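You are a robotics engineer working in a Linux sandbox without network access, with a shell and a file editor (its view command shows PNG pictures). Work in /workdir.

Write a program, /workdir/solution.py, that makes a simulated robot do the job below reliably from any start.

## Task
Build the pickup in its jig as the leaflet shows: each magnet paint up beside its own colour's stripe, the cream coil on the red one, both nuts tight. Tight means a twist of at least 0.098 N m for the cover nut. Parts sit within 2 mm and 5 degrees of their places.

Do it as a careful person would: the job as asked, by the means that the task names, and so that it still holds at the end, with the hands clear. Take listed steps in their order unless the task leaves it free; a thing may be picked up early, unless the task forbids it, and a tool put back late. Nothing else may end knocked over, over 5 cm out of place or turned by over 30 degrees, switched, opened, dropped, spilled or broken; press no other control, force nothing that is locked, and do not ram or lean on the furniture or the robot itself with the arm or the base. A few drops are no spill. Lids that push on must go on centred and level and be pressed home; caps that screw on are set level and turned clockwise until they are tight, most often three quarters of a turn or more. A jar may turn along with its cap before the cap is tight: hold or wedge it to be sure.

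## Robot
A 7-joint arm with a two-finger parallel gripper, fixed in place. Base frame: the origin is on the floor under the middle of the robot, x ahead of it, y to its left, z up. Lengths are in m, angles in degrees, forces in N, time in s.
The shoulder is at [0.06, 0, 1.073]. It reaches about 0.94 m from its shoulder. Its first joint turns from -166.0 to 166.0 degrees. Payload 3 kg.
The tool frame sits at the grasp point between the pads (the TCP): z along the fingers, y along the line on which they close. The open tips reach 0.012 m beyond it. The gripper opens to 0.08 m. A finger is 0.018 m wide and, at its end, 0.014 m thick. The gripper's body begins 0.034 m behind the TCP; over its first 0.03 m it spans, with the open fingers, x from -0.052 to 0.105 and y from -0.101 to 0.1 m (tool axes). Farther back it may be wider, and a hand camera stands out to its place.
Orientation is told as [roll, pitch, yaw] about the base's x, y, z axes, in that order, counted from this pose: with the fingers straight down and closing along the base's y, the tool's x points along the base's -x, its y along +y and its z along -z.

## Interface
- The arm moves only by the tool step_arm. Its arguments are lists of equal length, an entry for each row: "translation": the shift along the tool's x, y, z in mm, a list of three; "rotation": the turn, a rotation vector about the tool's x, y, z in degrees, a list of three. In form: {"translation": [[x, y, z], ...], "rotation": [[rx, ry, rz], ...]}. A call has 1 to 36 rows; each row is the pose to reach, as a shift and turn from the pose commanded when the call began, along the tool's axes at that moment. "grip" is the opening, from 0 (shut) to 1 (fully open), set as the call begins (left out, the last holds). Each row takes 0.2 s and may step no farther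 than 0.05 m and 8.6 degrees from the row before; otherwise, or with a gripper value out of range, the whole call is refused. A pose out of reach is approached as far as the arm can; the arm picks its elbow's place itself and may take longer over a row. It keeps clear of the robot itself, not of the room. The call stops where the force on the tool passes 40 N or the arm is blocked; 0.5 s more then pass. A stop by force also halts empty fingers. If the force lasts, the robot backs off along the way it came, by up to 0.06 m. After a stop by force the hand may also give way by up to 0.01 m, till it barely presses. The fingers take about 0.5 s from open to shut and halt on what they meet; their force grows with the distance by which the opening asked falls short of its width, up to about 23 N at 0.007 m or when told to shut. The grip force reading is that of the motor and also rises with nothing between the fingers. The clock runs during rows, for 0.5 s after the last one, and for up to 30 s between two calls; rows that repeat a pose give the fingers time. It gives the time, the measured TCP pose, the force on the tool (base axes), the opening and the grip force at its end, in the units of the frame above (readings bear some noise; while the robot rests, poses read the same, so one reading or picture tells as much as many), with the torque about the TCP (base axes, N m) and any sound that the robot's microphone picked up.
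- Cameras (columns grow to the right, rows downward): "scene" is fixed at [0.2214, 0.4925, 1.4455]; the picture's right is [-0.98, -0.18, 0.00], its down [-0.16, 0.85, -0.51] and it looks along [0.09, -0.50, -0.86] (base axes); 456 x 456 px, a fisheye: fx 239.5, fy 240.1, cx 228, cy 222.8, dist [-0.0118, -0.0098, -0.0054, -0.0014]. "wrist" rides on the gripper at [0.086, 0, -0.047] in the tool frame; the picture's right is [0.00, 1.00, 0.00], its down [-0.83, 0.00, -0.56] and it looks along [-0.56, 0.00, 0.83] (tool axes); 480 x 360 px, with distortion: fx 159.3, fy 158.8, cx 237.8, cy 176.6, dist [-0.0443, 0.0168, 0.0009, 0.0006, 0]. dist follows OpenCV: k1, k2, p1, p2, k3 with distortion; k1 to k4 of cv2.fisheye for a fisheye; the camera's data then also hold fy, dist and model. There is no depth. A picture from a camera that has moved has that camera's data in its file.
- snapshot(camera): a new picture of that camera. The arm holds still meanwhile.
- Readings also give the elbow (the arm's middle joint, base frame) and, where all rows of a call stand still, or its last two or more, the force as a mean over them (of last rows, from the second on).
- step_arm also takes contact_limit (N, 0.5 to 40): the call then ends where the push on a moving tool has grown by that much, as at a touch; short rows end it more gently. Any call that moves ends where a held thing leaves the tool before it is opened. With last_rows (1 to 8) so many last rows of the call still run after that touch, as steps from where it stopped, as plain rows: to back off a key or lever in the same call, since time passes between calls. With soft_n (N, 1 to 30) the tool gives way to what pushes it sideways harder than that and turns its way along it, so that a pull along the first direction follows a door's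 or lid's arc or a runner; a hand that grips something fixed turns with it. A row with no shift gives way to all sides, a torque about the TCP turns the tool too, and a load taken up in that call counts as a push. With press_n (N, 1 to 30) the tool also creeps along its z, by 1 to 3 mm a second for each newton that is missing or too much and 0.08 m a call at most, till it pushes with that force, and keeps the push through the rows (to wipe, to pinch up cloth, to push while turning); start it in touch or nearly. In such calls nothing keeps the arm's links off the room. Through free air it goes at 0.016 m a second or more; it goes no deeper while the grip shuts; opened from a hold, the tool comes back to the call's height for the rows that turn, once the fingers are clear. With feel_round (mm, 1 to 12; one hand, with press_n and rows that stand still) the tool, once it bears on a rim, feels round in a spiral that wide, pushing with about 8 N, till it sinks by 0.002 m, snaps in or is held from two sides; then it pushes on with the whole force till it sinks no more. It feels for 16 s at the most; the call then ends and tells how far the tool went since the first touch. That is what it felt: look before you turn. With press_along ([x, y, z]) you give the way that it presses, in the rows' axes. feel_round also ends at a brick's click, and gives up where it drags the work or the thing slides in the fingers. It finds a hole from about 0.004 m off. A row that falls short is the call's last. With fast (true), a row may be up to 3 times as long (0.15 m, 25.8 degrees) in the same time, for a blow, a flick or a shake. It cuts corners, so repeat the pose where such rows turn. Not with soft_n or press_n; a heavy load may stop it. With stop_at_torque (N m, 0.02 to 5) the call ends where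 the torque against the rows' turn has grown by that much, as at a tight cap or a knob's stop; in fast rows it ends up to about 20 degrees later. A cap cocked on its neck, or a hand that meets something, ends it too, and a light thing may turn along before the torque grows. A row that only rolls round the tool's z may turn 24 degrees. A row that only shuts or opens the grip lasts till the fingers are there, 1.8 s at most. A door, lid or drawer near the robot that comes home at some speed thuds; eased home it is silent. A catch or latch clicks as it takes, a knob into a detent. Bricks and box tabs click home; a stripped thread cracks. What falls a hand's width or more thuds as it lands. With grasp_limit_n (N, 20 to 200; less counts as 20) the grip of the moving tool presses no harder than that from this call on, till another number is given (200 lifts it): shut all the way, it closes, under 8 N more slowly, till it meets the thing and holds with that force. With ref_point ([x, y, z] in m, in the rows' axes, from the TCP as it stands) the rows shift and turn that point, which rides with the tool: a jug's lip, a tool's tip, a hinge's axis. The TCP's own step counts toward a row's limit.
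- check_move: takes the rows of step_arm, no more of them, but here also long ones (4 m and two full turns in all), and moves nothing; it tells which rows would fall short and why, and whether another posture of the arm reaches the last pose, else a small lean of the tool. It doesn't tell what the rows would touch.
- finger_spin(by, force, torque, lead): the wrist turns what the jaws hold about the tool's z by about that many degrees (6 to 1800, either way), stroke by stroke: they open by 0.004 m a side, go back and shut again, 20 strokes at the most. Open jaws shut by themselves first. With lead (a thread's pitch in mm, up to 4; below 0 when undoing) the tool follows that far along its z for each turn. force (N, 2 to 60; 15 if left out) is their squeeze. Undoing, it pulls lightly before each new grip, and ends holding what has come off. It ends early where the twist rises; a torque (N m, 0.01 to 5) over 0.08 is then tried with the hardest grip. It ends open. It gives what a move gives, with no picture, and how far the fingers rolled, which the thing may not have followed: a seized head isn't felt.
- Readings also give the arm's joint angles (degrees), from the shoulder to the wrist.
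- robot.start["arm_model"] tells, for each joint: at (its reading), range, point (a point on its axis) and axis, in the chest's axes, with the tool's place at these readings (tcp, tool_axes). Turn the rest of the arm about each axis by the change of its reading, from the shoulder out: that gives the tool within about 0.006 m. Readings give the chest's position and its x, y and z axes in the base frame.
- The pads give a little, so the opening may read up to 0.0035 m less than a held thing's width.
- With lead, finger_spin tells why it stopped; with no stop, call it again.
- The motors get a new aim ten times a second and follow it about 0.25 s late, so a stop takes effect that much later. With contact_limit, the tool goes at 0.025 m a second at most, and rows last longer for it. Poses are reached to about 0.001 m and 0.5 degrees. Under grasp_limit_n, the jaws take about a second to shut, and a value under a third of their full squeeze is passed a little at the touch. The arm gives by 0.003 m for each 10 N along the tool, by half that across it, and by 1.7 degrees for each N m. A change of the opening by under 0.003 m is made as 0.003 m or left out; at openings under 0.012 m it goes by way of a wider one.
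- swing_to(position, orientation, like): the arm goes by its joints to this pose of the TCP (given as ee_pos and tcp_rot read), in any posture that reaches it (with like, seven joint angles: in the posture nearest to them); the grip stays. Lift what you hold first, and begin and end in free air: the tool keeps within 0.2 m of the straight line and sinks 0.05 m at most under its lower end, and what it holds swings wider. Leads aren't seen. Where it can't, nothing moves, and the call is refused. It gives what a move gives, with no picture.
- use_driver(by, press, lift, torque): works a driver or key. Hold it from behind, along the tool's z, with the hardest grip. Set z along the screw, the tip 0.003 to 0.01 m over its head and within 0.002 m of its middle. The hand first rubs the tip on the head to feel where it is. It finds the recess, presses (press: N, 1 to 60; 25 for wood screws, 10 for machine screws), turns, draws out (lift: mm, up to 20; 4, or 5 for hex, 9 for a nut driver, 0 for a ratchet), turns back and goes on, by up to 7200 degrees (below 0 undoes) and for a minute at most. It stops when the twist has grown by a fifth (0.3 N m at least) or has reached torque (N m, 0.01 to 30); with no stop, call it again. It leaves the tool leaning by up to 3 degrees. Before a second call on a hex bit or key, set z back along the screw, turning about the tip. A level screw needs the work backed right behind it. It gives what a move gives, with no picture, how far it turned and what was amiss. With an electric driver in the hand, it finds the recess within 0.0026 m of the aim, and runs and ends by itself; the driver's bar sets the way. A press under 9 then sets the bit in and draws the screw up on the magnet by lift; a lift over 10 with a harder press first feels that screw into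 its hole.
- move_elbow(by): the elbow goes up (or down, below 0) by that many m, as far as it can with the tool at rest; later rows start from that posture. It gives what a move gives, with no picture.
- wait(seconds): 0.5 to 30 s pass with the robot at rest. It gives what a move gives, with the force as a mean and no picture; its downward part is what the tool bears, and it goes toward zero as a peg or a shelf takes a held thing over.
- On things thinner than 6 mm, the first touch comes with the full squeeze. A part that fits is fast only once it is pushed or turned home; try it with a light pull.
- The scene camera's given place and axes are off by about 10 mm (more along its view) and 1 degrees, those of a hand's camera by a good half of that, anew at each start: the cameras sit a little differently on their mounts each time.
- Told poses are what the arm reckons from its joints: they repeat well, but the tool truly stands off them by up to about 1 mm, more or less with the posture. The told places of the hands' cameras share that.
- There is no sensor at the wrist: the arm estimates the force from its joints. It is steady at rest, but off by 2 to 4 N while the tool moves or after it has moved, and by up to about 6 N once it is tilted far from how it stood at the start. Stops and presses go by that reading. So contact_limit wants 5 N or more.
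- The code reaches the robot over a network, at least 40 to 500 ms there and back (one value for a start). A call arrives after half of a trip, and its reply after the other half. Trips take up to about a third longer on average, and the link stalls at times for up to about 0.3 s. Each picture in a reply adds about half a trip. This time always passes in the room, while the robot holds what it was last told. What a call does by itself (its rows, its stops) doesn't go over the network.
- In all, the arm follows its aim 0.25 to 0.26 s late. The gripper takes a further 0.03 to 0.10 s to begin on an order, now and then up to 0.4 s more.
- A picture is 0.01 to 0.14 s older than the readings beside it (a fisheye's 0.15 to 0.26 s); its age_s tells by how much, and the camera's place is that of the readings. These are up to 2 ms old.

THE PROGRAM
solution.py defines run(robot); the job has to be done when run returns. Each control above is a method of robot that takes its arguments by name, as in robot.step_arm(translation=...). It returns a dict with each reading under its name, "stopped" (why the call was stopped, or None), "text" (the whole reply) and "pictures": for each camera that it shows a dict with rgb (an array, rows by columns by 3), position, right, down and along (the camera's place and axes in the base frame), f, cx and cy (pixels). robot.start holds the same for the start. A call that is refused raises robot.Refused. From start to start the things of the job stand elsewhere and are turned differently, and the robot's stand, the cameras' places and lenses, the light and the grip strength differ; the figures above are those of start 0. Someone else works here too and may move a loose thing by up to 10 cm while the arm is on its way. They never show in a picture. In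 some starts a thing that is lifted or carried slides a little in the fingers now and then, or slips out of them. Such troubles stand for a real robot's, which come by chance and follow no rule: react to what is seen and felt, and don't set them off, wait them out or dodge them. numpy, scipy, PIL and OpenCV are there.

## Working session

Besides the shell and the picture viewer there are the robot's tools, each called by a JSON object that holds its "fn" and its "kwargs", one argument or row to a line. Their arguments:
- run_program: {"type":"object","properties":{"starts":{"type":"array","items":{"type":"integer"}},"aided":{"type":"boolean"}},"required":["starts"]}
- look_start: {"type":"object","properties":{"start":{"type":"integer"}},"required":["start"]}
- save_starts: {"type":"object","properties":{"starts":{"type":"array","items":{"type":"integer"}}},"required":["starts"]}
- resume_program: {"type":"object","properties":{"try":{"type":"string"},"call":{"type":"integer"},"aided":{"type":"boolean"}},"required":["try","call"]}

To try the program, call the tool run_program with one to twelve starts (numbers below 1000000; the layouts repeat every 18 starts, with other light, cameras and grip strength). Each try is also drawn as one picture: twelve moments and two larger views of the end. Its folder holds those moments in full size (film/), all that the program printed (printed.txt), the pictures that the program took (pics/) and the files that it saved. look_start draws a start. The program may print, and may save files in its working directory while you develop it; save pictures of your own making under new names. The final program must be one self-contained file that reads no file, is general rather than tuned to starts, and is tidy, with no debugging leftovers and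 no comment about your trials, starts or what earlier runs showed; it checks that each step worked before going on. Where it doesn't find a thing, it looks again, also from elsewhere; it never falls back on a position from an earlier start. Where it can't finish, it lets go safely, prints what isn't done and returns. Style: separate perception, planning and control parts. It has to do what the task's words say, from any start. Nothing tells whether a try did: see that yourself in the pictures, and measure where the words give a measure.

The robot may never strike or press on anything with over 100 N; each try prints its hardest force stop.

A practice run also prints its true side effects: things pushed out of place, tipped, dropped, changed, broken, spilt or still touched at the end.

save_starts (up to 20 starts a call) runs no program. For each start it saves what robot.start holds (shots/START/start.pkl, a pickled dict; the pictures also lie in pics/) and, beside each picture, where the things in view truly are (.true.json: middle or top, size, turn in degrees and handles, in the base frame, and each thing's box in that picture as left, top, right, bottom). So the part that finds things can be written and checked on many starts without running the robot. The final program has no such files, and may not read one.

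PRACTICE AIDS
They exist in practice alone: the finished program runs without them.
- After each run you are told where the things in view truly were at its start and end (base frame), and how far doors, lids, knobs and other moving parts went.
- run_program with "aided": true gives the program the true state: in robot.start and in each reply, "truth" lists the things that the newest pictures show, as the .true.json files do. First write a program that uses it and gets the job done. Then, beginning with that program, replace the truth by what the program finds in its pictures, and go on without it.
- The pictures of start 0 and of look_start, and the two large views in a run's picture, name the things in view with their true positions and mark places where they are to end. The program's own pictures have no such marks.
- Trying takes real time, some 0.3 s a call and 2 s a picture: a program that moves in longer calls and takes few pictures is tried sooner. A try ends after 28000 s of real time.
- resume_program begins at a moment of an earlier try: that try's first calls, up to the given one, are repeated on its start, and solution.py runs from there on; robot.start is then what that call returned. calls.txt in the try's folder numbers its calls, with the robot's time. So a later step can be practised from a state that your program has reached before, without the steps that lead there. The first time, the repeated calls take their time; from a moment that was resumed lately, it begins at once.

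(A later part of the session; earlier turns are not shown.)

```bash
cd /workdir; cat dbg.py res.py ed.py drop.py lg.py
```

```text
# ---------------- development only
import pickle, time, traceback, functools
LOG=[]; EVENTS=[]; STACK=[]
NAME={BASEPLATE:'baseplate',RED_MAGNET:'red magnet',BLUE_MAGNET:'blue magnet',CREAM_COIL:'cream coil',BLACK_COIL:'black coil',COVER:'pickup cover',REST:'magnet rest',HOLDER:'pole holder',NUT:'cover nut',POLE:'pole piece',LYING_POLE:'pole piece'}
class Tap:
    def __init__(s,robot): s.r=robot; s.start=robot.start; s.Refused=robot.Refused; s.last=robot.start; s.n=0
    def __getattr__(s,name):
        f=getattr(s.r,name)
        def g(**kw):
            r=f(**kw)
            if name!='check_move': s.n+=1
            if name=='snapshot':
                p=dict(r['pictures'][kw['camera']]); j=JOB[0]
                ok,png=cv2.imencode('.png',p['rgb']); p['rgb']=(PICS.tell(),len(png)); PICS.write(png.tobytes())
                p.update(tag='/'.join(STACK),truth=r.get('truth'),gap=s.last['finger_gap'],call=s.n,time=s.last['time_s'],aim=(j.arm.pose.p,j.arm.pose.R),load=j.arm.load and (j.arm.load.kind.name,j.arm.load.pose.p,j.arm.load.pose.R),step=len(j.built),joints=s.last['joint angles']); LOG.append(p)
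                if j.arm.load and p['truth']: inhand(j,View(r['pictures']['wrist'],j.arm.mount),p['truth'])
            elif 'ee_pos' in r:
                if 'left the tool' in (r['stopped'] or ''): NOTES.append('SLIP %s step %d'%(JOB[0].arm.load and JOB[0].arm.load.kind.name,len(JOB[0].built))); say('SLIP at',(JOB[0].jig.local(r['ee_pos'])*1000).round(),'from',(JOB[0].jig.local(s.last['ee_pos'])*1000).round(),'dt %.1f'%(r['time_s']-s.last['time_s']),'rows',len(kw['translation']))
                if name=='wait': say('  waited',((np.array(s.last['ee_pos'])-r['ee_pos'])*1000).round(1),s.last['joint angles'])
                s.last=r
                extra=[l[:200] for l in r['text'].split('\n') if not l.startswith(('time_s','ee_pos','tcp_rot','ft_force','wrist_t','finger_gap','grip_f','joint a','elbow','chest','truth','stopped in row','joints allow','mean','ft_')) and l.strip()]
                extra=[l for l in extra if not l.startswith('stops so far')]
                if r['stopped'] or extra: say('  !',name,(r['stopped'] or '')[:70],'F',r['ft_force'],'gap',r['finger_gap'],extra)
            return r
        return g
JOB=[None]
import builtins
TRACE=open('trace.txt','w'); PICS=open('pics.bin','wb')
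def say(*a): builtins.print(f'[{TAP[0].n}|{len(LOG)-1}]'+' '*len(STACK),*a,file=TRACE,flush=True)
NOTES=[]
def print(*a): say(*a); NOTES.append(' '.join(map(str,a)))
TAP=[None]
def middle(pose,kind): return pose.at([0,0,kind.size[2]*MM/2])
def nearest(kind,p,truth):
    c=[t for t in truth or [] if t['name']==NAME[kind]]
    return min(c,key=lambda t:np.linalg.norm(np.array(t['centre'])-p)) if c else None
def inhand(j,view,truth):
    w=view.tool@j.arm.load.pose; t=nearest(j.arm.load.kind,middle(w,j.arm.load.kind),truth)
    if t: say('  held',j.arm.load.kind.name,(view.tool.R.T@(t['centre']-middle(w,j.arm.load.kind))*1000).round(1),'tilt',t['tilt'],'vs',round(w.tilt),'' if j.arm.load.kind.small else 'yaw %.0f'%wrap(t['yaw']-w.yaw))
def traced(cls,name):
    f=getattr(cls,name)
    @functools.wraps(f)
    def g(*a,**k):
        d=[x.kind.name+(str((JOB[0].jig.local(x.pose.p)*1000).round())+'b%.2f'%x.belief if isinstance(x,Thing) else str(x.at)) for x in a if isinstance(x,(Thing,Seat))]
        if name not in('lower','inspect','take','let_go','look','look_over_work','touch','wring','look_round','search','feels_seated','pick'): say(name,*d)
        STACK.append(name)
        try: r=f(*a,**k)
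        finally: STACK.pop()
        if name in('lower',): say(name,'off',((r.tool.p-a[1].p)*1000).round(2))
        if name in('touch','wring'): say(name,round(r,1))
        if name=='take': say('  gap',a[0].arm.gap,'grasp',(a[2].p*1000).round(1),'tilt',round(a[2].tilt))
        if name=='look_over_bench':
            j=a[0]; say([(t.kind.name[:5],*map(int,(j.jig.local(t.pose.p)*1000).round()),round(t.belief,2)) for t in j.survey.loose])
            EVENTS.append(('survey',len(LOG),j.survey.ground.astype(np.float32),j.survey.front,[(t.kind.name,t.pose.p,t.pose.R,t.belief) for t in j.survey.things]))
        if name=='measure_jig': j=a[0]; say('jig',j.jig.p,j.jig.yaw,j.arm.mount); EVENTS.append(('jig',j.arm.mount,j.jig.p,j.jig.yaw))
        return r
    setattr(cls,name,g)
for n in 'measure_jig look_over_bench inspect visit take pick set_down move_aside make_room slide fetch insert recover let_go look_over_work look_round touch search retrieve drag topple lift_off turn_over straighten_arm feels_seated tick_off'.split(): traced(Job,n)
for n in 'feel_in lower screw wring'.split(): traced(Arm,n)
_recognise=recognise
def recognise(thing,views):
    pose,shown=_recognise(thing,views)
    t=nearest(thing.kind,middle(pose,thing.kind),LOG[-1]['truth'])
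    say('  seen',thing.kind.name,len(views),'shown %.2f'%shown,'moved',((pose.p-thing.pose.p)[:2]*1000).round(1),'%.1f'%wrap(pose.yaw-thing.pose.yaw),*(('| true',((t['centre']-middle(pose,thing.kind))*1000).round(1),'' if thing.kind.round else round(wrap(t['yaw']-pose.yaw),1),'tilt',t['tilt']) if t else ()))
    EVENTS.append(('seen',len(LOG),len(views),thing.kind.name,thing.pose.p,thing.pose.R,pose.p,pose.R,shown,'/'.join(STACK),t))
    return pose,shown
_ra=rounder_ahead
def rounder_ahead(c,v):
    f=_ra(c,v); t=nearest(c.kind,c.pose.p,LOG[-1]['truth']); say('  way round %.2f'%f,t and round(wrap(t['yaw']-c.pose.yaw))); return f
_seated=seated_pose
def seated_pose(thing,views):
    r=_seated(thing,views)
    if 'tick_off' not in STACK or not r: say('  seated',thing.kind.name,r and ((JOB[0].jig.local(r.p)*1000).round(1),round(wrap(r.yaw-JOB[0].jig.yaw),1)))
    return r
_find=Search.find
def find(s,kind,seats=()):
    f=_find(s,kind,seats); j=JOB[0]
    EVENTS.append(('find',len(LOG),len(s.witnesses),kind.name,s.sheet.frame.p,[(t.kind.name,t.pose.p,t.pose.R,t.belief,t in j.built) for t in j.survey.things],[(p.p,p.R) for p in seats],RECORD[0],f and (f.middle.p,f.middle.R,f.paint_down)))
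    tr=[t for p in LOG[-10:] for t in p['truth'] or []]
    if f:
        t=nearest(kind,f.middle.p,tr)
        say('  FOUND',kind.name,(j.jig.local(f.middle.p)*1000).round(),f.lie,'tilt',round(f.middle.tilt),'bench',f.on_bench,'down',f.paint_down,*(('| true',((t['centre']-f.middle.p)*1000).round(1),'tilt',t['tilt'],'yaw',round(wrap(t['yaw']-f.yaw,180))) if t else ()))
    else: say('  NOT FOUND',kind.name,sorted({(*map(int,(j.jig.local(t['centre'])*1000).round()),t['tilt']) for t in tr if t['name']==NAME[kind]}))
    return f
Search.find=find
RECORD=[None]
_Record=Record
def Record(views,strays): RECORD[0]=len(LOG); return _Record(views,strays)
import os,re
START=int((re.findall(r'start(\d+)',os.getcwd()) or [0])[-1])
RNG=np.random.default_rng(START); DROPPED={}
DROP={}
_insert=Job.insert
def insert(j,seat):
    p=DROP.get(seat.kind,0) if 100<=START<1000 else 0
    if DROPPED.get(seat,0)<np.ceil(p) and RNG.random()<p-DROPPED.get(seat,0):
        DROPPED[seat]=DROPPED.get(seat,0)+1; arm=j.arm; load=arm.load
        tool=j.planner.tool_at(j.place_of(seat),seat.kind,load.pose.inverse())
        u=RNG.random()
        at=tool.p+RNG.normal(size=3)*(0.012,0.012,0) if u<0.35 else j.jig.at(RNG.uniform(-1,1,3)*(0.1,0.065,0)) if u<0.85 else (arm.pose.p+tool.p)/2
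        t=Pose(np.r_[at[:2],BENCH_Z+0.03],turn('z',RNG.normal()*15)@tool.R@turn('yx',RNG.normal(size=2)*(10,6)))
        t=j.planner.above(t,Hand(arm.gap+10,arm.gap,load=load),0).lifted(RNG.uniform(0.006,0.025))
        j.travel(t); NOTES.append('DROP '+seat.kind.name); say('DROP',seat.kind.name,(j.jig.local((t@load.pose).p)*1000).round())
        arm.set_gap(arm.gap+10)
        raise Astray('dropped',load.kind,arm.pose.at(load.pose.p))
    return _insert(j,seat)
Job.insert=insert
_follow=Arm.follow
def follow(a,poses,**o):
    start=a.pose; r=_follow(a,poses,**o)
    if not r and not a.reply['stopped']: say('  short',((a.pose.p-poses[-1].p)*1000).round(),round(a.pose.angle_to(poses[-1])),'turn',round(wrist_turn(start)),round(wrist_turn(poses[-1])),'rows',len(poses),a.reply['joint angles'],list(o))
    return r
Arm.follow=follow
def run(robot):
    np.set_printoptions(suppress=True, precision=4, linewidth=200)
    TAP[0]=Tap(robot); JOB[0]=Job(TAP[0])
    try: JOB[0].run()
    except Exception: traceback.print_exc(file=TRACE); NOTES.append('CRASH')
    finally:
        PICS.close(); pickle.dump((LOG,EVENTS),open('log.pkl','wb'))
        from collections import Counter
        builtins.print([f'{v}x {k[:70]}' for k,v in Counter(NOTES).items()])
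        builtins.print('END todo',len(JOB[0].todo),'calls',TAP[0].n,'pics',len(LOG),'t',TAP[0].last['time_s'],'MB',__import__('resource').getrusage(0).ru_maxrss//1000,'cpu',round(time.process_time()))
def restore(j,path,upto):
    log,ev=pickle.load(open(path+'/log.pkl','rb')); KINDS={k.name:k for k in globals().values() if isinstance(k,Kind)}
    e=[e for e in ev if e[0]=='jig'][-1]; j.arm.mount=e[1]; j.jig=Pose.level(e[2],e[3])
    f=[e for e in ev if e[0]=='find' and log[e[1]-1]['call']<=upto][-1]; sv=[e for e in ev if e[0]=='survey' and e[1]<=f[1]][-1]
    def view(i):
        p=dict(log[i])
        if isinstance(p['rgb'],tuple): p['rgb']=np.fromfile(path+'/pics.bin',np.uint8,p['rgb'][1],offset=p['rgb'][0])
        p['rgb']=cv2.imdecode(p['rgb'],1); return View(p,j.arm.mount,p['gap'])
    S=Survey.__new__(Survey); S.sheet=Sheet(bench_frame(j.jig),0.51,0.30,1.5*MM); S.ground,S.front=sv[2].astype(float).round(6),sv[3]; S.things=[]; S.built=j.built
    for n,p,R,b,built in f[5]:
        t=Thing(KINDS[n],Pose(p,R),b); S.things.append(t)
        if built: j.built.append(t); j.todo.remove(min((s for s in j.todo if s.kind is t.kind),key=lambda s:flat_distance(j.jig.at(np.array(s.at)*MM),p)))
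    j.survey=S; j.planner=Planner(S,j.arm.snags); j.record=_Record([view(i) for i in range(f[7]-4,f[7])],[])
    return KINDS[f[3]],f[8][0] if f[8] else f[4]
def run(robot):
    np.set_printoptions(suppress=True, precision=4, linewidth=200)
    TAP[0]=Tap(robot); j=JOB[0]=Job(TAP[0])
    try:
        kind,place=restore(j,*RESUME); j.arm.look(); j.arm.look()
        j.retrieve(kind,place)
    except Exception: traceback.print_exc(file=TRACE)
    finally:
        EVENTS.append(('jig',j.arm.mount,j.jig.p,j.jig.yaw)); PICS.close(); pickle.dump((LOG,EVENTS),open('log.pkl','wb'))
def sub(p,*pairs):
    p='/workdir/'+(p if p=='dbg.py' else 'src/'+p); s=open(p).read()
    for a,b in zip(pairs[::2],pairs[1::2]):
        assert a in s,(p,a); s=s.replace(a,b)
    open(p,'w').write(s)
DROP.update({POLE:0.5,NUT:1,RED_MAGNET:1,BLUE_MAGNET:1,BLACK_COIL:1,CREAM_COIL:1,BASEPLATE:1,COVER:1})
_stock=Job.take_stock
def stock(j):
    if j.survey and not j.lacking() and 'dropped' in NOTES[-1]: return
    _stock(j)
Job.take_stock=stock
import pickle,glob,sys,time
import numpy as np, cv2
from PIL import Image
import m
from m import *
np.set_printoptions(suppress=True,precision=3,linewidth=200)
KINDS={k.name:k for k in vars(m).values() if isinstance(k,Kind)}
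NAME={BASEPLATE:'baseplate',RED_MAGNET:'red magnet',BLUE_MAGNET:'blue magnet',CREAM_COIL:'cream coil',BLACK_COIL:'black coil',COVER:'pickup cover',REST:'magnet rest',HOLDER:'pole holder',NUT:'cover nut',POLE:'pole piece',LYING_POLE:'pole piece'}
class Run:
    def __init__(s,n,start=None):
        s.dir=sorted(glob.glob(f'/workdir/runs/{n:03d}_start{"*" if start is None else start}'))[0] if isinstance(n,int) else n
        s.log,s.ev=pickle.load(open(s.dir+'/log.pkl','rb'))
        j=[e for e in s.ev if e[0]=='jig']
        s.mount,s.jig=(j[-1][1],Pose.level(j[-1][2],j[-1][3])) if j else (np.zeros(7),None)
    def view(s,i):
        p=dict(s.log[i])
        if isinstance(p['rgb'],tuple): p['rgb']=np.fromfile(s.dir+'/pics.bin',np.uint8,p['rgb'][1],offset=p['rgb'][0])
        p['rgb']=cv2.imdecode(p['rgb'],1)
        return View(p,s.mount,p['gap']) if p['model']!='fisheye' else View(p)
    def load(s,i):
        l=s.log[i]['load']; return l and Thing(KINDS[l[0]],Pose(l[1],l[2]))
    def seen(s):
        for e in s.ev:
            if e[0]=='seen': yield dict(i=e[1]-1,n=e[2],kind=KINDS[e[3]],before=Pose(e[4],e[5]),pose=Pose(e[6],e[7]),shown=e[8],tag=e[9],truth=e[10])
def crop(view,p,half=24,zoom=6,marks=(),gain=1.0,label=None):
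    c=np.round(view.project(np.array(p))).astype(int)
    M=np.array([[zoom,0,zoom*(half-c[0])+zoom/2-.5],[0,zoom,zoom*(half-c[1])+zoom/2-.5]],float)
    im=cv2.warpAffine(np.clip(view.rgb*gain,0,255).astype(np.uint8),M,(2*half*zoom,)*2,flags=cv2.INTER_CUBIC)
    for pts,col in marks:
        for q in view.project(np.array(pts)).reshape(-1,2): cv2.circle(im,tuple(np.round(M[:,:2]@q+M[:,2]).astype(int)),1,col,-1)
    im=np.ascontiguousarray(im[::-1,::-1])
    if label is not None: cv2.putText(im,str(label),(3,14),0,0.45,(255,255,0),1)
    return im
def sheet(ims,cols,path='/workdir/v/a.png'):
    ims=list(ims)
    while len(ims)%cols: ims.append(ims[0]*0)
    Image.fromarray(np.vstack([np.hstack(ims[i:i+cols]) for i in range(0,len(ims),cols)])).save(path)
def survey_of(r,i,built=()):
    e=[e for e in r.ev if e[0]=='survey' and e[1]<=i+1][-1]
    S=Survey.__new__(Survey); S.sheet=Sheet(bench_frame(r.jig),0.51,0.30,1.5*MM); S.ground,S.front=e[2],e[3]
    S.things=[Thing(KINDS[n],Pose(p,R),b) for n,p,R,b in e[4]]
    S.built=[t for t in S.things if t.kind is not JIG and t.belief==1 and flat_distance(t.pose.p,r.jig.p)<0.07]
    return S
```

```bash
cd /workdir; cat src/p1_camera.py src/p2_view.py src/p3_edges.py
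```

```text
"""Builds the five-string pickup in its jig, following the leaflet.

The file has four parts: geometry of the work, perception, planning and control.
Lengths are in metres and angles in degrees, in the robot's base frame unless stated.
"""
from contextlib import suppress
from copy import copy
from dataclasses import dataclass, field
from functools import cache, cached_property, lru_cache
from itertools import product

import cv2
import numpy as np
from scipy import ndimage
from scipy.optimize import least_squares
from scipy.spatial import KDTree
from scipy.spatial.transform import Rotation

MM = 0.001
UP = np.array([0.0, 0.0, 1.0])
BENCH_Z = 0.74
SHOULDER = np.array([0.06, 0.0, 1.073])

# The hand: nominal camera mount (columns: right, down, along) and fingers, in the tool frame.
CAMERA_AT = np.array([0.086, 0.0, -0.047])
CAMERA_AXES = Rotation.from_euler("y", -34.15, degrees=True).as_matrix() @ np.array(
    [[0.0, -1.0, 0.0], [1.0, 0.0, 0.0], [0.0, 0.0, 1.0]])
FINGERS_DOWN = np.diag([-1.0, 1.0, -1.0])
TIP = 12.3 * MM
FULL_GAP = 0.08


def turn(axis, degrees):
    return Rotation.from_euler(axis, degrees, degrees=True).as_matrix()


def wrap(angle, period=360.0):
    return (angle + period / 2) % period - period / 2


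def heading(yaw):
    return np.array([np.cos(np.radians(yaw)), np.sin(np.radians(yaw)), 0.0])


def bearing(vector):
    return float(np.degrees(np.arctan2(vector[1], vector[0])))


def flat_distance(a, b):
    return float(np.hypot(a[0] - b[0], a[1] - b[1]))


@dataclass(frozen=True)
class Pose:
    """A rigid placement: origin p and axes R."""
    p: np.ndarray
    R: np.ndarray = field(default_factory=lambda: np.eye(3))

    @staticmethod
    def level(p, yaw=0.0):
        return Pose(np.array(p, float), turn("z", yaw))

    @staticmethod
    def tool(p, yaw, lean=0.0):
        """Fingers down, the camera looking along yaw; a positive lean raises the camera's side."""
        return Pose(np.array(p, float), turn("z", yaw) @ FINGERS_DOWN @ turn("y", lean))

    def __matmul__(self, other):
        return Pose(self.p + self.R @ other.p, self.R @ other.R)

    def inverse(self):
        return Pose(-self.R.T @ self.p, self.R.T)

    def at(self, points):
        return np.asarray(points, float) @ self.R.T + self.p

    def local(self, points):
        return (np.asarray(points, float) - self.p) @ self.R

    def shifted(self, by):
        return Pose(self.p + by, self.R)

    def lifted(self, by):
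        return self.shifted(by * UP)

    def at_height(self, z):
        return self.lifted(z - self.p[2])

    def angle_to(self, other):
        return float(np.degrees(Rotation.from_matrix(self.R.T @ other.R).magnitude()))

    @property
    def yaw(self):
        """Heading of the frame, read from its y axis, so that it suits parts and the tool alike."""
        return wrap(bearing(self.R[:, 1]) - 90.0)

    @property
    def tilt(self):
        return float(np.degrees(np.arccos(min(1.0, abs(self.R[2, 2])))))


# ======================================================================================
# Perception: pictures
# ======================================================================================

class View:
    """A picture with its camera; `mount` corrects the told place (3 shifts, 3 turns, the arm's height)."""

    def __init__(self, picture, mount=np.zeros(7), gap=FULL_GAP):
        self.lens = picture
        self.gap = gap
        self.rgb = picture["rgb"].astype(np.float32)
        left, _, right = np.linalg.svd(np.array([picture[k] for k in ("right", "down", "along")], float).T)
        self.told = Pose(np.array(picture["position"], float), left @ right)
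        self.remount(mount)

    def remount(self, mount):
        told = self.told.lifted(mount[6])
        self.tool = told @ Pose(CAMERA_AT, CAMERA_AXES).inverse()
        self.camera = told @ Pose(np.array(mount[:3]), Rotation.from_rotvec(mount[3:6]).as_matrix())

    def project(self, points):
        q = self.camera.local(points)
        depth = np.maximum(q[..., 2], 1e-4)
        x, y = q[..., 0] / depth, q[..., 1] / depth
        r2 = x * x + y * y
        if self.lens["model"] == "fisheye":
            theta = np.arctan(np.sqrt(r2))
            bent = theta * (1 + sum(k * theta ** (2 * i + 2) for i, k in enumerate(self.lens["dist"])))
            x, y = (c * bent / np.sqrt(r2 + 1e-12) for c in (x, y))
        else:
            k1, k2, p1, p2, k3 = self.lens["dist"]
            radial = 1 + r2 * (k1 + r2 * (k2 + r2 * k3))
            x, y = (x * radial + 2 * p1 * x * y + p2 * (r2 + 2 * x * x),
                    y * radial + p1 * (r2 + 2 * y * y) + 2 * p2 * x * y)
        pixels = np.stack([self.lens["f"] * x + self.lens["cx"], self.lens["fy"] * y + self.lens["cy"]], -1)
        return np.clip(pixels, -5000, 5000)

    def sample(self, pixels):
        pixels = pixels.astype(np.float32)
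        return cv2.remap(self.rgb, pixels[..., 0], pixels[..., 1], cv2.INTER_CUBIC, borderMode=cv2.BORDER_REPLICATE)

    @cached_property
    def bench_tint(self):
        """Tint of the bare bench, which is the bluer part of what lies before the camera."""
        middle = Pose.level(self.camera.p + 0.1 * self.camera.R[:, 2]).at_height(BENCH_Z)
        colours, seen = Sheet(middle, 0.25, 0.25, 5 * MM).lay(self)
        tints = tint_of(colours)[seen]
        warmth = tints[:, 1] - tints[:, 2]
        return np.median(tints[warmth <= np.quantile(warmth, 0.3)], 0).astype(np.float32)

    def sees(self, points, margin=4):
        """Which points are in the picture and not behind the hand."""
        pixels = self.project(points)
        height, width = self.rgb.shape[:2]
        seen = (pixels > margin).all(-1) & (pixels[..., 0] < width - 1 - margin) & (pixels[..., 1] < height - 1 - margin)
        if self.lens["model"] == "fisheye":
            return seen & (np.hypot(pixels[..., 0] - width / 2, pixels[..., 1] - height / 2) < 0.55 * width)
        eye = self.tool.local(self.camera.p)
        ray = self.tool.local(points) - eye
        ray = np.where(np.abs(ray) < 1e-9, 1e-9, ray)
        half = self.gap / 2
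        hand = [((-0.04, -0.11, -0.08), (0.024, 0.11, -0.031))]
        for side in (-1, 1):
            hand += [((-0.011, side * (half - 0.002), -0.012), (0.011, side * (half + 0.016), TIP + 0.002)),
                     ((-0.013, side * (half - 0.001), -0.04), (0.013, side * (half + 0.028), -0.006))]
        for one, other in hand:
            a, b = (np.array(one) - eye) / ray, (np.array(other) - eye) / ray
            enter, leave = np.minimum(a, b).max(-1), np.maximum(a, b).min(-1)
            seen &= ~((enter < leave) & (enter > 0) & (enter < 1))
        return seen


def tint_of(rgb):
    """Log brightness, redness and blueness; exposure and colour cast only add constants to these."""
    red, green, blue = np.moveaxis(np.log(np.maximum(rgb, 0) + 8.0), -1, 0)
    return np.stack([(red + green + blue) / 3, red - green, blue - green], -1)


def ramp(value, low, high):
    return np.clip((value - low) / (high - low), 0.0, 1.0).astype(np.float32)


class Sheet:
    """A level grid in the plane of `frame`, on which pictures are laid out as if seen from above."""

    def __init__(self, frame, half_x, half_y, cell):
        self.frame, self.cell = frame, cell
        self.x, self.y = (np.arange(-count, count + 1) * cell
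                          for count in (2 * round(half_x / cell / 2), 2 * round(half_y / cell / 2)))
        x, y = np.meshgrid(self.x, self.y)
        self.points = frame.at(np.stack([x, y, np.zeros_like(x)], -1))

    def lay(self, view, z=None):
        """The picture's colours at height z, and where it shows anything."""
        knots = self.points[::4, ::4] + (0 if z is None else z - self.frame.p[2]) * UP
        coarse = np.dstack([view.project(knots), view.sees(knots)]).astype(np.float32)
        fine = cv2.warpAffine(coarse, 4 * np.eye(2, 3), (len(self.x), len(self.y)))
        return view.sample(fine[..., :2]), fine[..., 2] > 0.6

    def index(self, points):
        """Column and row (fractional) of points."""
        local = self.frame.local(points)
        return np.stack([(local[..., 0] - self.x[0]) / self.cell, (local[..., 1] - self.y[0]) / self.cell], -1)

    def cells(self, index):
        """The nearest cells to such columns and rows, for looking up a layer."""
        return tuple(np.clip(index[..., k] + 0.5, 0, len(ticks) - 1).astype(int) for k, ticks in ((1, self.y), (0, self.x)))

    def search(self, layers, score, yaws, count=1, apart=0.05):
        """Best placements [(score, pose)] of a pattern; score(mean) rates it by means of named layers over rectangles."""
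        shape = self.points.shape[:2]
        size = int(np.hypot(*shape)) + 1
        centre = np.array(shape[::-1]) / 2 - 0.5
        best, best_yaw = np.full(shape, -np.inf, np.float32), np.zeros(shape, np.float32)
        for yaw in yaws:
            spin = cv2.getRotationMatrix2D(tuple(centre), float(yaw), 1.0)
            spin[:, 2] += size / 2 - centre
            turned = {}

            def mean(layer, x, y, length, width):
                if layer not in turned:
                    turned[layer] = cv2.warpAffine(layers[layer].astype(np.float32), spin, (size, size))
                box = tuple(2 * int(side * MM / self.cell / 2) + 1 for side in (length, width))
                shift = (-round(y * MM / self.cell), -round(x * MM / self.cell))
                return np.roll(cv2.blur(turned[layer], box), shift, (0, 1))

            rated = cv2.warpAffine(score(mean).astype(np.float32), spin, shape[::-1],
                                   flags=cv2.INTER_LINEAR | cv2.WARP_INVERSE_MAP)
            best_yaw[rated > best] = yaw
            best = np.maximum(best, rated)
        return [(value, Pose.level(self.points[spot], self.frame.yaw + best_yaw[spot]))
                for value, spot in self.peaks(best, count, apart)]

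    def covered(self, pose, length, width):
        """The cells under a rectangle (mm) centred on the pose."""
        corners = np.array([(-1, -1, 0), (1, -1, 0), (1, 1, 0), (-1, 1, 0)]) * (length, width, 0) * MM / 2
        cells = np.zeros(self.points.shape[:2], np.uint8)
        outline = np.round(16 * self.index(Pose.level(pose.p, pose.yaw).at(corners))).astype(np.int32)
        return cv2.fillConvexPoly(cells, outline, 1, shift=4) > 0

    def blank(self):
        return np.zeros(self.points.shape[:2], bool)

    def shrunk(self, cells, radius):
        return cv2.erode(cells.astype(np.uint8), self.disc(radius)) > 0

    def opened(self, cells, radius):
        """The cells without their parts that are too narrow for a disc."""
        return cv2.morphologyEx(cells.astype(np.uint8), cv2.MORPH_OPEN, self.disc(radius)) > 0

    def disc(self, radius):
        cells = 2 * round(radius / self.cell) + 1
        return cv2.getStructuringElement(cv2.MORPH_ELLIPSE, (cells, cells))

    def peaks(self, rated, count, apart):
        rated, found = rated.copy(), []
        for _ in range(count):
            spot = np.unravel_index(np.argmax(rated), rated.shape)
            found.append((float(rated[spot]), spot))
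            cv2.circle(rated, (int(spot[1]), int(spot[0])), round(apart / self.cell), -1e9, -1)
        return found


# ======================================================================================
# Perception: fitting outlines to pictures
# ======================================================================================

@dataclass
class Edges:
    """Points on a thing's edges, with the way each runs and how the tint on its left differs from its right."""
    points: np.ndarray
    along: np.ndarray
    contrast: np.ndarray

    def __add__(self, other):
        return Edges(*(np.vstack(pair) for pair in zip(vars(self).values(), vars(other).values())))

    def only(self, keep):
        return Edges(*(column[keep] for column in vars(self).values()))

    def turned_from(self, eye):
        """Which points of a counter-clockwise rim lie on the side that faces away from `eye`."""
        return (np.cross(self.along, UP) * (self.points - eye)).sum(1) > 0

    def far_side(self, eye):
        return self.only(self.turned_from(eye))

    def near_side(self, eye):
        return self.only(~self.turned_from(eye))


BRIGHTER, DARKER = np.array([1.0, 0.0, 0.0]), np.array([-1.0, 0.0, 0.0])
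REDDER, BLUER = np.array([0.0, 1.0, 0.0]), np.array([0.0, -0.7, 0.7])
WARMER, YELLOWER = -BLUER, np.array([0.0, 0.0, -1.0])
EITHER = np.zeros(3)


def stroke(corners, contrast, spacing=2.5, inset=1.2):
    """Edges along a chain of corners given in mm."""
    points, along = [], []
    for a, b in zip(np.array(corners[:-1], float), np.array(corners[1:], float)):
        length = np.linalg.norm(b - a)
        for s in np.linspace(inset, length - inset, max(2, round(length / spacing))):
            points.append((a + (b - a) * s / length) * MM)
            along.append((b - a) / length)
    return Edges(np.array(points), np.array(along), np.tile(contrast, (len(points), 1)))


def oblong(x, y, z, length, width, contrast):
    corners = [(x + i * length / 2, y + j * width / 2, z) for i, j in ((-1, -1), (1, -1), (1, 1), (-1, 1), (-1, -1))]
    return joined([stroke(corners[k:k + 2], contrast, spacing=min(3.0, (length, width)[k % 2] / 8)) for k in range(4)])


def ring(x, y, z, radius, contrast, count=24, arc=(0, 360)):
    angle = np.radians(np.linspace(*arc, count, endpoint=False) + (arc[1] - arc[0]) / count / 2)
    points = np.c_[x + radius * np.cos(angle), y + radius * np.sin(angle), np.full(count, z)] * MM
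    return Edges(points, np.c_[-np.sin(angle), np.cos(angle), 0 * angle], np.tile(contrast, (count, 1)))


def flanks(x, y, low, high, radius, eye, contrast):
    """The two sides of an upright cylinder, as seen from `eye`."""
    towards = eye / MM - (x, y, 0)
    spread = np.degrees(np.arccos(radius / max(np.hypot(*towards[:2]), radius)))
    right, left = (np.array([x, y, 0]) + radius * heading(bearing(towards) + way * spread) for way in (1, -1))
    return (stroke([right + low * UP, right + high * UP], contrast, spacing=1.5)
            + stroke([left + high * UP, left + low * UP], contrast, spacing=1.5))


def joined(edges):
    return sum(edges[1:], edges[0])


@dataclass
class Trace:
    """Where a picture shows a thing's edges: for each model point the pixel, the normal and a weight."""
    view: View
    points: np.ndarray
    pixels: np.ndarray
    normals: np.ndarray
    weights: np.ndarray

    def misfit(self, pose):
        return ((self.view.project(pose.at(self.points)) - self.pixels) * self.normals).sum(1)


def trace_edges(view, edges, pose, reach):
    """Looks across each projected edge, `reach` pixels either way, for the step of the right kind."""
    edges = edges.only(view.sees(pose.at(edges.points)))
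    if not len(edges.points):
        return Trace(view, edges.points, np.zeros((0, 2)), np.zeros((0, 2)), np.zeros(0))
    pixels = view.project(pose.at(edges.points))
    tangent = view.project(pose.at(edges.points + 1e-4 * edges.along)) - pixels
    tangent /= np.linalg.norm(tangent, axis=1, keepdims=True) + 1e-12
    normals = np.c_[tangent[:, 1], -tangent[:, 0]]
    steps = np.arange(-round(4 * reach) - 8, round(4 * reach) + 9) / 4
    across = pixels[:, None] + steps[:, None] * normals[:, None]
    profile = sum(view.sample(across + k * tangent[:, None]) for k in (-1, 0, 1)) / 3
    profile = ndimage.gaussian_filter1d(profile, 2.4, axis=1)
    slope = np.linalg.norm(np.gradient(profile, 0.25, axis=1), axis=2)
    change = (np.gradient(tint_of(profile), axis=1) * edges.contrast[:, None]).sum(2)
    crest = (slope >= np.roll(slope, 1, 1)) & (slope > np.roll(slope, -1, 1)) & (change >= 0) & (np.abs(steps) <= reach)
    merit = np.where(crest, slope * np.exp(-0.5 * (steps / reach) ** 2), 0.0)
    row, best = np.arange(len(pixels)), np.clip(merit.argmax(1), 1, len(steps) - 2)
    before, peak, after = (slope[row, best + k] for k in (-1, 0, 1))
    offset = steps[best] + np.clip((before - after) / np.minimum(before - 2 * peak + after, -1e-6), -2, 2) / 8
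    return Trace(view, edges.points, pixels + offset[:, None] * normals, normals,
                 np.where(merit.max(1) > 0, peak / (peak + 4.0), 0.0))


def nudged(pose, change):
    """The pose shifted (mm) and turned (degrees) along its own axes."""
    return pose @ Pose(np.array(change[:3]) * MM, Rotation.from_rotvec(change[3:], degrees=True).as_matrix())


LYING_FLAT = (20, 20, 0, 0, 0, 20)
ANY_WAY = (10, 10, 10, 10, 10, 10)


def fit_pose(views, outline, pose, freedom=LYING_FLAT, reaches=(3.0, 2.0, 1.5)):
    """Fits `outline(eye)` to the views; freedom is the doubt on each axis. Gives the pose and the share of edges met."""
    free = np.flatnonzero(freedom)
    doubt = np.array(freedom, float)[free]

    def posed(values):
        change = np.zeros(6)
        change[free] = values
        return nudged(pose, change)

    def traces(values, reach):
        now = posed(values)
        return [trace_edges(view, outline(now.local(view.camera.p)), now, reach) for view in views]

    values = np.zeros(len(free))
    for reach in reaches:
        found = traces(values, reach)

        def residuals(values):
            misfits = np.concatenate([trace.misfit(posed(values)) * trace.weights for trace in found])
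            tempered = np.sign(misfits) * reach / 4 * np.sqrt(np.log1p((4 * misfits / reach) ** 2))
            return np.r_[tempered, 0.5 * values / doubt]

        values = least_squares(residuals, values, max_nfev=25).x
    return posed(values), share_met(views, outline, posed(values))


def share_met(views, outline, pose):
    """The share of the outline's points at which the views show an edge."""
    traces = [trace_edges(view, outline(pose.local(view.camera.p)), pose, 2.5) for view in views]
    met = np.concatenate([(np.abs(trace.misfit(pose)) < 0.8) & (trace.weights > 0.25) for trace in traces])
    return float(met.sum() / max(len(met), 12))
```

```bash
cd /workdir; cat src/p4_jig.py src/p5_parts.py
```

```text
# ======================================================================================
# Perception: the jig, and the hand camera's true mount
# ======================================================================================

JIG_Z = BENCH_Z + 12 * MM
JIG_STRIPES = oblong(0, -43, 0, 120, 10, REDDER) + oblong(0, 43, 0, 120, 10, BLUER)


def bench_frame(jig):
    """The jig's frame on the bench top, turned so that y points away from the robot."""
    return Pose.level(jig.p, jig.yaw + 180 * (jig.R[:, 1] @ (jig.p - SHOULDER) < 0)).at_height(BENCH_Z)


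def spot_jig(view, sheet=None, yaws=range(0, 360, 5)):
    """Likely places [(score, pose)] of the jig: a pale plate between a red and a blue stripe."""
    if sheet is None:
        middle = view.camera.p + 0.45 * view.camera.R[:, 2]
        sheet = Sheet(Pose.level([middle[0], middle[1], JIG_Z]), 0.6, 0.6, 4 * MM)
    colours, seen = sheet.lay(view)
    tint = tint_of(colours)
    light, red, blue = np.moveaxis(tint, -1, 0) * seen
    layers = dict(light=light, red=red, blue=blue - red, seen=seen)

    def score(mean):
        def over(layer, *box):
            return mean(layer, *box) / np.maximum(mean("seen", *box), 0.2)

        plate, near, far = (0, 0, 130, 44), (0, -43, 116, 7), (0, 43, 116, 7)
        ends = (over("red", -80, -43, 20, 7) + over("red", 80, -43, 20, 7)) / 2
        cues = [over("red", *near) - np.maximum(over("red", *plate), ends), over("blue", *far) - over("blue", *plate),
                over("light", *plate) - np.maximum(over("light", *far), over("light", *near)) + 0.2]
        shown = np.minimum.reduce([mean("seen", *box) for box in (plate, near, far)])
        return (0.7 * np.minimum.reduce(cues) + 0.3 * cues[0]) * ramp(shown, 0.3, 0.7)

    return sheet.search(layers, score, yaws, count=3, apart=0.1)


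def anchored(view, jig):
    """The view, moved to where the jig's stripes show that it was taken."""
    seen, met = fit_pose([view], lambda eye: JIG_STRIPES, jig, (1, 1, 0.7, 0.25, 0.25, 0.25), (5, 3, 2))
    correction, moved = jig @ seen.inverse(), copy(view)
    moved.camera, moved.tool = correction @ view.camera, correction @ view.tool
    return moved if met > 0.6 and np.linalg.norm(moved.tool.p - view.tool.p) < 2.5 * MM else view


def stripes_in(view, pose, freedom):
    """The jig's pose at which the view shows its stripes, near the given one, and the share of their edges met."""
    return fit_pose([view], lambda eye: JIG_STRIPES, pose, freedom, (7, 5, 3, 2))


def calibrate(views, jig):
    """The mount correction and jig pose that explain the views best, and how many of these bear them out."""
    def unpack(values):
        return (np.r_[values[:3] * MM, np.radians(values[3:6]), values[6] * MM],
                nudged(jig.at_height(JIG_Z), np.r_[values[7:9], 0, 0, 0, values[9]]))

    def misfits(values, traces):
        mount, pose = unpack(values)
        for view in views:
            view.remount(mount)
        return np.concatenate([trace.misfit(pose) * trace.weights for trace in traces] + [[1.5 * values[6]]])

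    values = np.zeros(10)
    for spread in (12 * MM, 0, 0):
        traces, pose = [], unpack(values)[1]
        misfits(values, traces)
        for view in views:
            starts = [spot_jig(view, Sheet(pose.lifted(by), 0.14, 0.1, 1.5 * MM), range(-4, 5, 2))[0][1]
                      for by in (-spread, 0, spread)] if spread else [pose]
            seen, met = max((stripes_in(view, start, (10, 10, 10, 1, 1, 5)) for start in starts), key=lambda fit: fit[1])
            if met > 0.6:
                traces.append(trace_edges(view, JIG_STRIPES, seen, 1.5))
        for tolerance in (2.0, 0.4):
            values = least_squares(misfits, values, args=(traces,), loss="soft_l1", f_scale=tolerance).x
    misfits(values, traces)
    mount, pose = unpack(values)
    return mount, pose, sum(np.median(np.abs(trace.misfit(pose))) < 0.7 for trace in traces)

# ======================================================================================
# Perception: what the parts look like (mm, from the middle of each part's underside)
# ======================================================================================

STUD_XS = (-61.0, 61.0)
ROW_Y = 12.8
HOLE_XS = (-36, -18, 0, 18, 36)


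def studs_outline(eye):
    return joined([flanks(x, 0, 10, 23.1, 4.4, eye, YELLOWER) + ring(x, 0, 23.1, 4.4, YELLOWER).far_side(eye)
                   for x in STUD_XS])


def baseplate_outline(eye):
    rim = oblong(0, 0, 14.2, 100.6, 52.6, EITHER).far_side(eye)
    foot = oblong(0, 0, 0, 100.6, 52.6, EITHER).near_side(eye)
    return (rim.only((np.abs(rim.points[:, 0]) > 17 * MM) & (np.abs(rim.points[:, 1]) > 9 * MM))
            + foot.only(np.abs(foot.points[:, 1]) > 9 * MM) + studs_outline(eye))


def magnet_outline(paint):
    return lambda eye: oblong(0, 0, 6.1, 94.0, 19.4, paint)


def coil_outline(shade):
    def outline(eye):
        top = oblong(0, 0, 14.2, 95.3, 22.4, shade)
        top = top.only((np.abs(top.points[:, 0]) < 37 * MM) | (np.abs(top.points[:, 1]) < 3 * MM))
        holes = [ring(x, 0, 14.2, 4.95, DARKER) for x in HOLE_XS]
        return joined([top if shade is BRIGHTER else top.far_side(eye)] + holes)
    return outline


def cover_outline(eye):
    sides = oblong(0, 0, 16.6, 105.1, 57.6, DARKER).far_side(eye) + oblong(0, 0, 0, 105.1, 57.6, DARKER).near_side(eye)
    holes = [ring(x, y, 16.6, 5.57, DARKER, 16) for x in HOLE_XS for y in (-ROW_Y, ROW_Y)]
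    holes += [ring(x, 0, 16.6, 2.6, EITHER, 12) for x in STUD_XS]
    return joined([sides.only(np.abs(sides.points[:, 1]) > 17 * MM)] + holes)


def nut_outline(eye):
    return ring(0, 0, 11, 7.5, BRIGHTER + YELLOWER, 32) + ring(0, 0, 11, 2.2, DARKER, 12)


def lying_pole_outline(eye):
    return oblong(0, 0, 7.5, 20, 7.2, WARMER)


def rest_outline(eye):
    return oblong(0, 0, 5, 120, 96, WARMER).far_side(eye) + oblong(0, 0, 0, 120, 96, WARMER).near_side(eye)


def holder_outline(eye):
    return joined([ring(k * 33, y, 16, 5.3, DARKER, 12) for k in range(-2, 3) for y in (-18, 18)])


def bar(material, length, width):
    """Pattern of a bar: terms (weight, material, x, y, length, width)."""
    return [(1, material, 0, 0, length - 3, width - 3)] + [
        term for side in (-1, 1) for term in ((-0.3, material, 0, side * (width / 2 + 5), length, 4),
                                              (-0.2, material, side * (length / 2 + 5), 0, 4, width))]


def spot(material, diameter):
    """Pattern of a disc."""
    return [(1.45, material, 0, 0, 0.7 * diameter, 0.7 * diameter), (-1.5, material, 0, 0, 2 * diameter, 2 * diameter)]


@dataclass(frozen=True, eq=False)
class Kind:
    name: str
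    size: tuple
    outline: object = None
    pattern: list = ()
    face: float = 15     # the height at which the pattern shows
    blocks: list = ()    # (x, y, length, width, top), where the plain box of `size` is too coarse
    body: tuple = ()     # its size without its ears

    @property
    def round(self):
        return self.size[0] == self.size[1]

    @property
    def small(self):
        return self.size[0] <= 20

    @property
    def part(self):
        """The kind of part that it is, however it lies."""
        return POLE if self is LYING_POLE else self

    @property
    def solid(self):
        return self.blocks or [(0, 0, *self.size)]

    @cached_property
    def tops(self):
        """Points (m) spread over the upper faces."""
        points = np.array([(x + along, y + across, top) for x, y, length, width, top in self.solid
                           for along in np.linspace(-length / 2, length / 2, int(length / 3) + 2)
                           for across in np.linspace(-width / 2, width / 2, int(width / 3) + 2)])
        if self.round:
            points[:, :2] /= np.maximum(2 * np.linalg.norm(points[:, :2], axis=1, keepdims=True) / self.size[0], 1)
        return points * MM

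    @property
    def half(self):
        """Half the size of the body, in m."""
        return np.array(self.body or self.size) * MM / 2

    @cache
    def skin(self, grown=0.0):
        """Points all over the body, from its middle, and their outward normals, as long as their areas (mm2)."""
        half = self.half / MM + grown
        spacing = max(2.0, np.sqrt(8 * half @ np.roll(half, 1) / 450))
        points, normals = [], []
        for axis, side in product(range(3), (-1, 1)):
            ticks = [np.arange(1 - count, count, 2) / count for count in np.ceil(2 * half / spacing)]
            ticks[axis] = [side]
            face = np.array(list(product(*ticks))) * half
            outward, area = np.tile(side * np.eye(3)[axis], (len(face), 1)), 4 * half.prod() / half[axis] / len(face)
            radius = np.linalg.norm(face[:, :2], axis=1, keepdims=True)
            if self.round and axis < 2:
                outward, area = face * (1, 1, 0) / radius, area * np.pi / 4
                face = face * UP + half[0] * outward
            keep = (radius[:, 0] < half[0]) | (axis < 2) | (not self.round)
            points.append(face[keep] * MM)
            normals.append(outward[keep] * area)
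        return np.vstack(points), np.vstack(normals)


def mirrored(*blocks):
    """The blocks with their mirror images in both axes."""
    return sorted({(i * x, j * y, *size) for x, y, *size in blocks for i in (-1, 1) for j in (-1, 1)})


BASEPLATE = Kind("baseplate", (136, 52.6, 36), baseplate_outline,
                 bar("pale", 101, 53) + [(0.4, "brass", x, 0, 10, 10) for x in STUD_XS], 8,
                 mirrored((0, 0, 101, 53, 2), (59.5, 0, 17, 16, 2), (33.6, 25.5, 33.6, 1.8, 14.2), (33.6, 0, 33.6, 1.8, 14.2),
                          (49.5, 0, 1.8, 53, 14.2), (61, 0, 9, 9, 23.1), (61, 0, 4, 4, 36)), body=(101, 53, 14.2))
RED_MAGNET = Kind("red magnet", (96, 22, 6), magnet_outline(REDDER), bar("red", 94, 20), 6)
BLUE_MAGNET = Kind("blue magnet", (96, 22, 6), magnet_outline(BLUER), bar("blue", 94, 20), 6)
MAGNETS = (RED_MAGNET, BLUE_MAGNET)
CREAM_COIL = Kind("cream coil", (96, 22.4, 14), coil_outline(BRIGHTER),
                  bar("pale", 96, 23) + [(-0.1, "pale", x, 0, 5, 5) for x in HOLE_XS] + [(0.3, "pale", 0, 0, 90, 20)])
BLACK_COIL = Kind("black coil", (96, 22.4, 14), coil_outline(DARKER), bar("dark", 96, 23))
COILS = (CREAM_COIL, BLACK_COIL)
COVER = Kind("cover", (142, 57.6, 16.6), cover_outline, [(1, "dark", 0, 0, 101, 54)] + [
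    (weight, "dark", side * x, side * y, length, width) for side in (-1, 1)
    for weight, x, y, length, width in ((-0.3, 0, 35, 105, 4), (0.1, 62, 0, 12, 12))], 15,
             [(0, 0, 106, 58, 16.6), (0, 0, 142, 26, 16.6)], body=(105, 57.6, 16.6))
REST = Kind("magnet rest", (120, 96, 14), rest_outline, bar("wood or paint", 120, 96), 8,
            mirrored((0, 0, 120, 96, 5), (29, 0, 8, 96, 14)))
HOLDER = Kind("pole holder", (170, 76, 16), holder_outline, bar("wood", 170, 76))
JIG = Kind("jig", (186, 100, 12), blocks=mirrored((0, 0, 186, 100, 12), (37, 29.8, 22, 5, 17), (71, 0, 5, 24, 17)))
NUT = Kind("nut", (15, 15, 11), nut_outline, spot("brass", 15), 11)
POLE = Kind("pole piece", (9.5, 9.5, 20), face=20)
LYING_POLE = Kind("lying pole piece", (20, 9.5, 9.5), lying_pole_outline, bar("steel", 20, 9), 8)


@dataclass(eq=False)
class Thing:
    kind: Kind
    pose: Pose
    belief: float = 1.0

    @property
    def top(self):
        return self.pose.p[2] + self.kind.size[2] * MM

    def plan(self, sheet, margin=0.0):
        """The cells under each of its blocks, with the height of the block's top."""
        return [(sheet.covered(self.pose @ Pose.level([x * MM, y * MM, 0]), length + 2 * margin, width + 2 * margin),
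                 self.pose.p[2] + top * MM) for x, y, length, width, top in self.kind.solid]

    def footprint(self, sheet, margin=0.0):
        return np.any([cells for cells, _ in self.plan(sheet, margin)], 0)


def footprints(things, sheet, margin=0.0):
    return np.any([sheet.blank()] + [thing.footprint(sheet, margin) for thing in things], 0)
```

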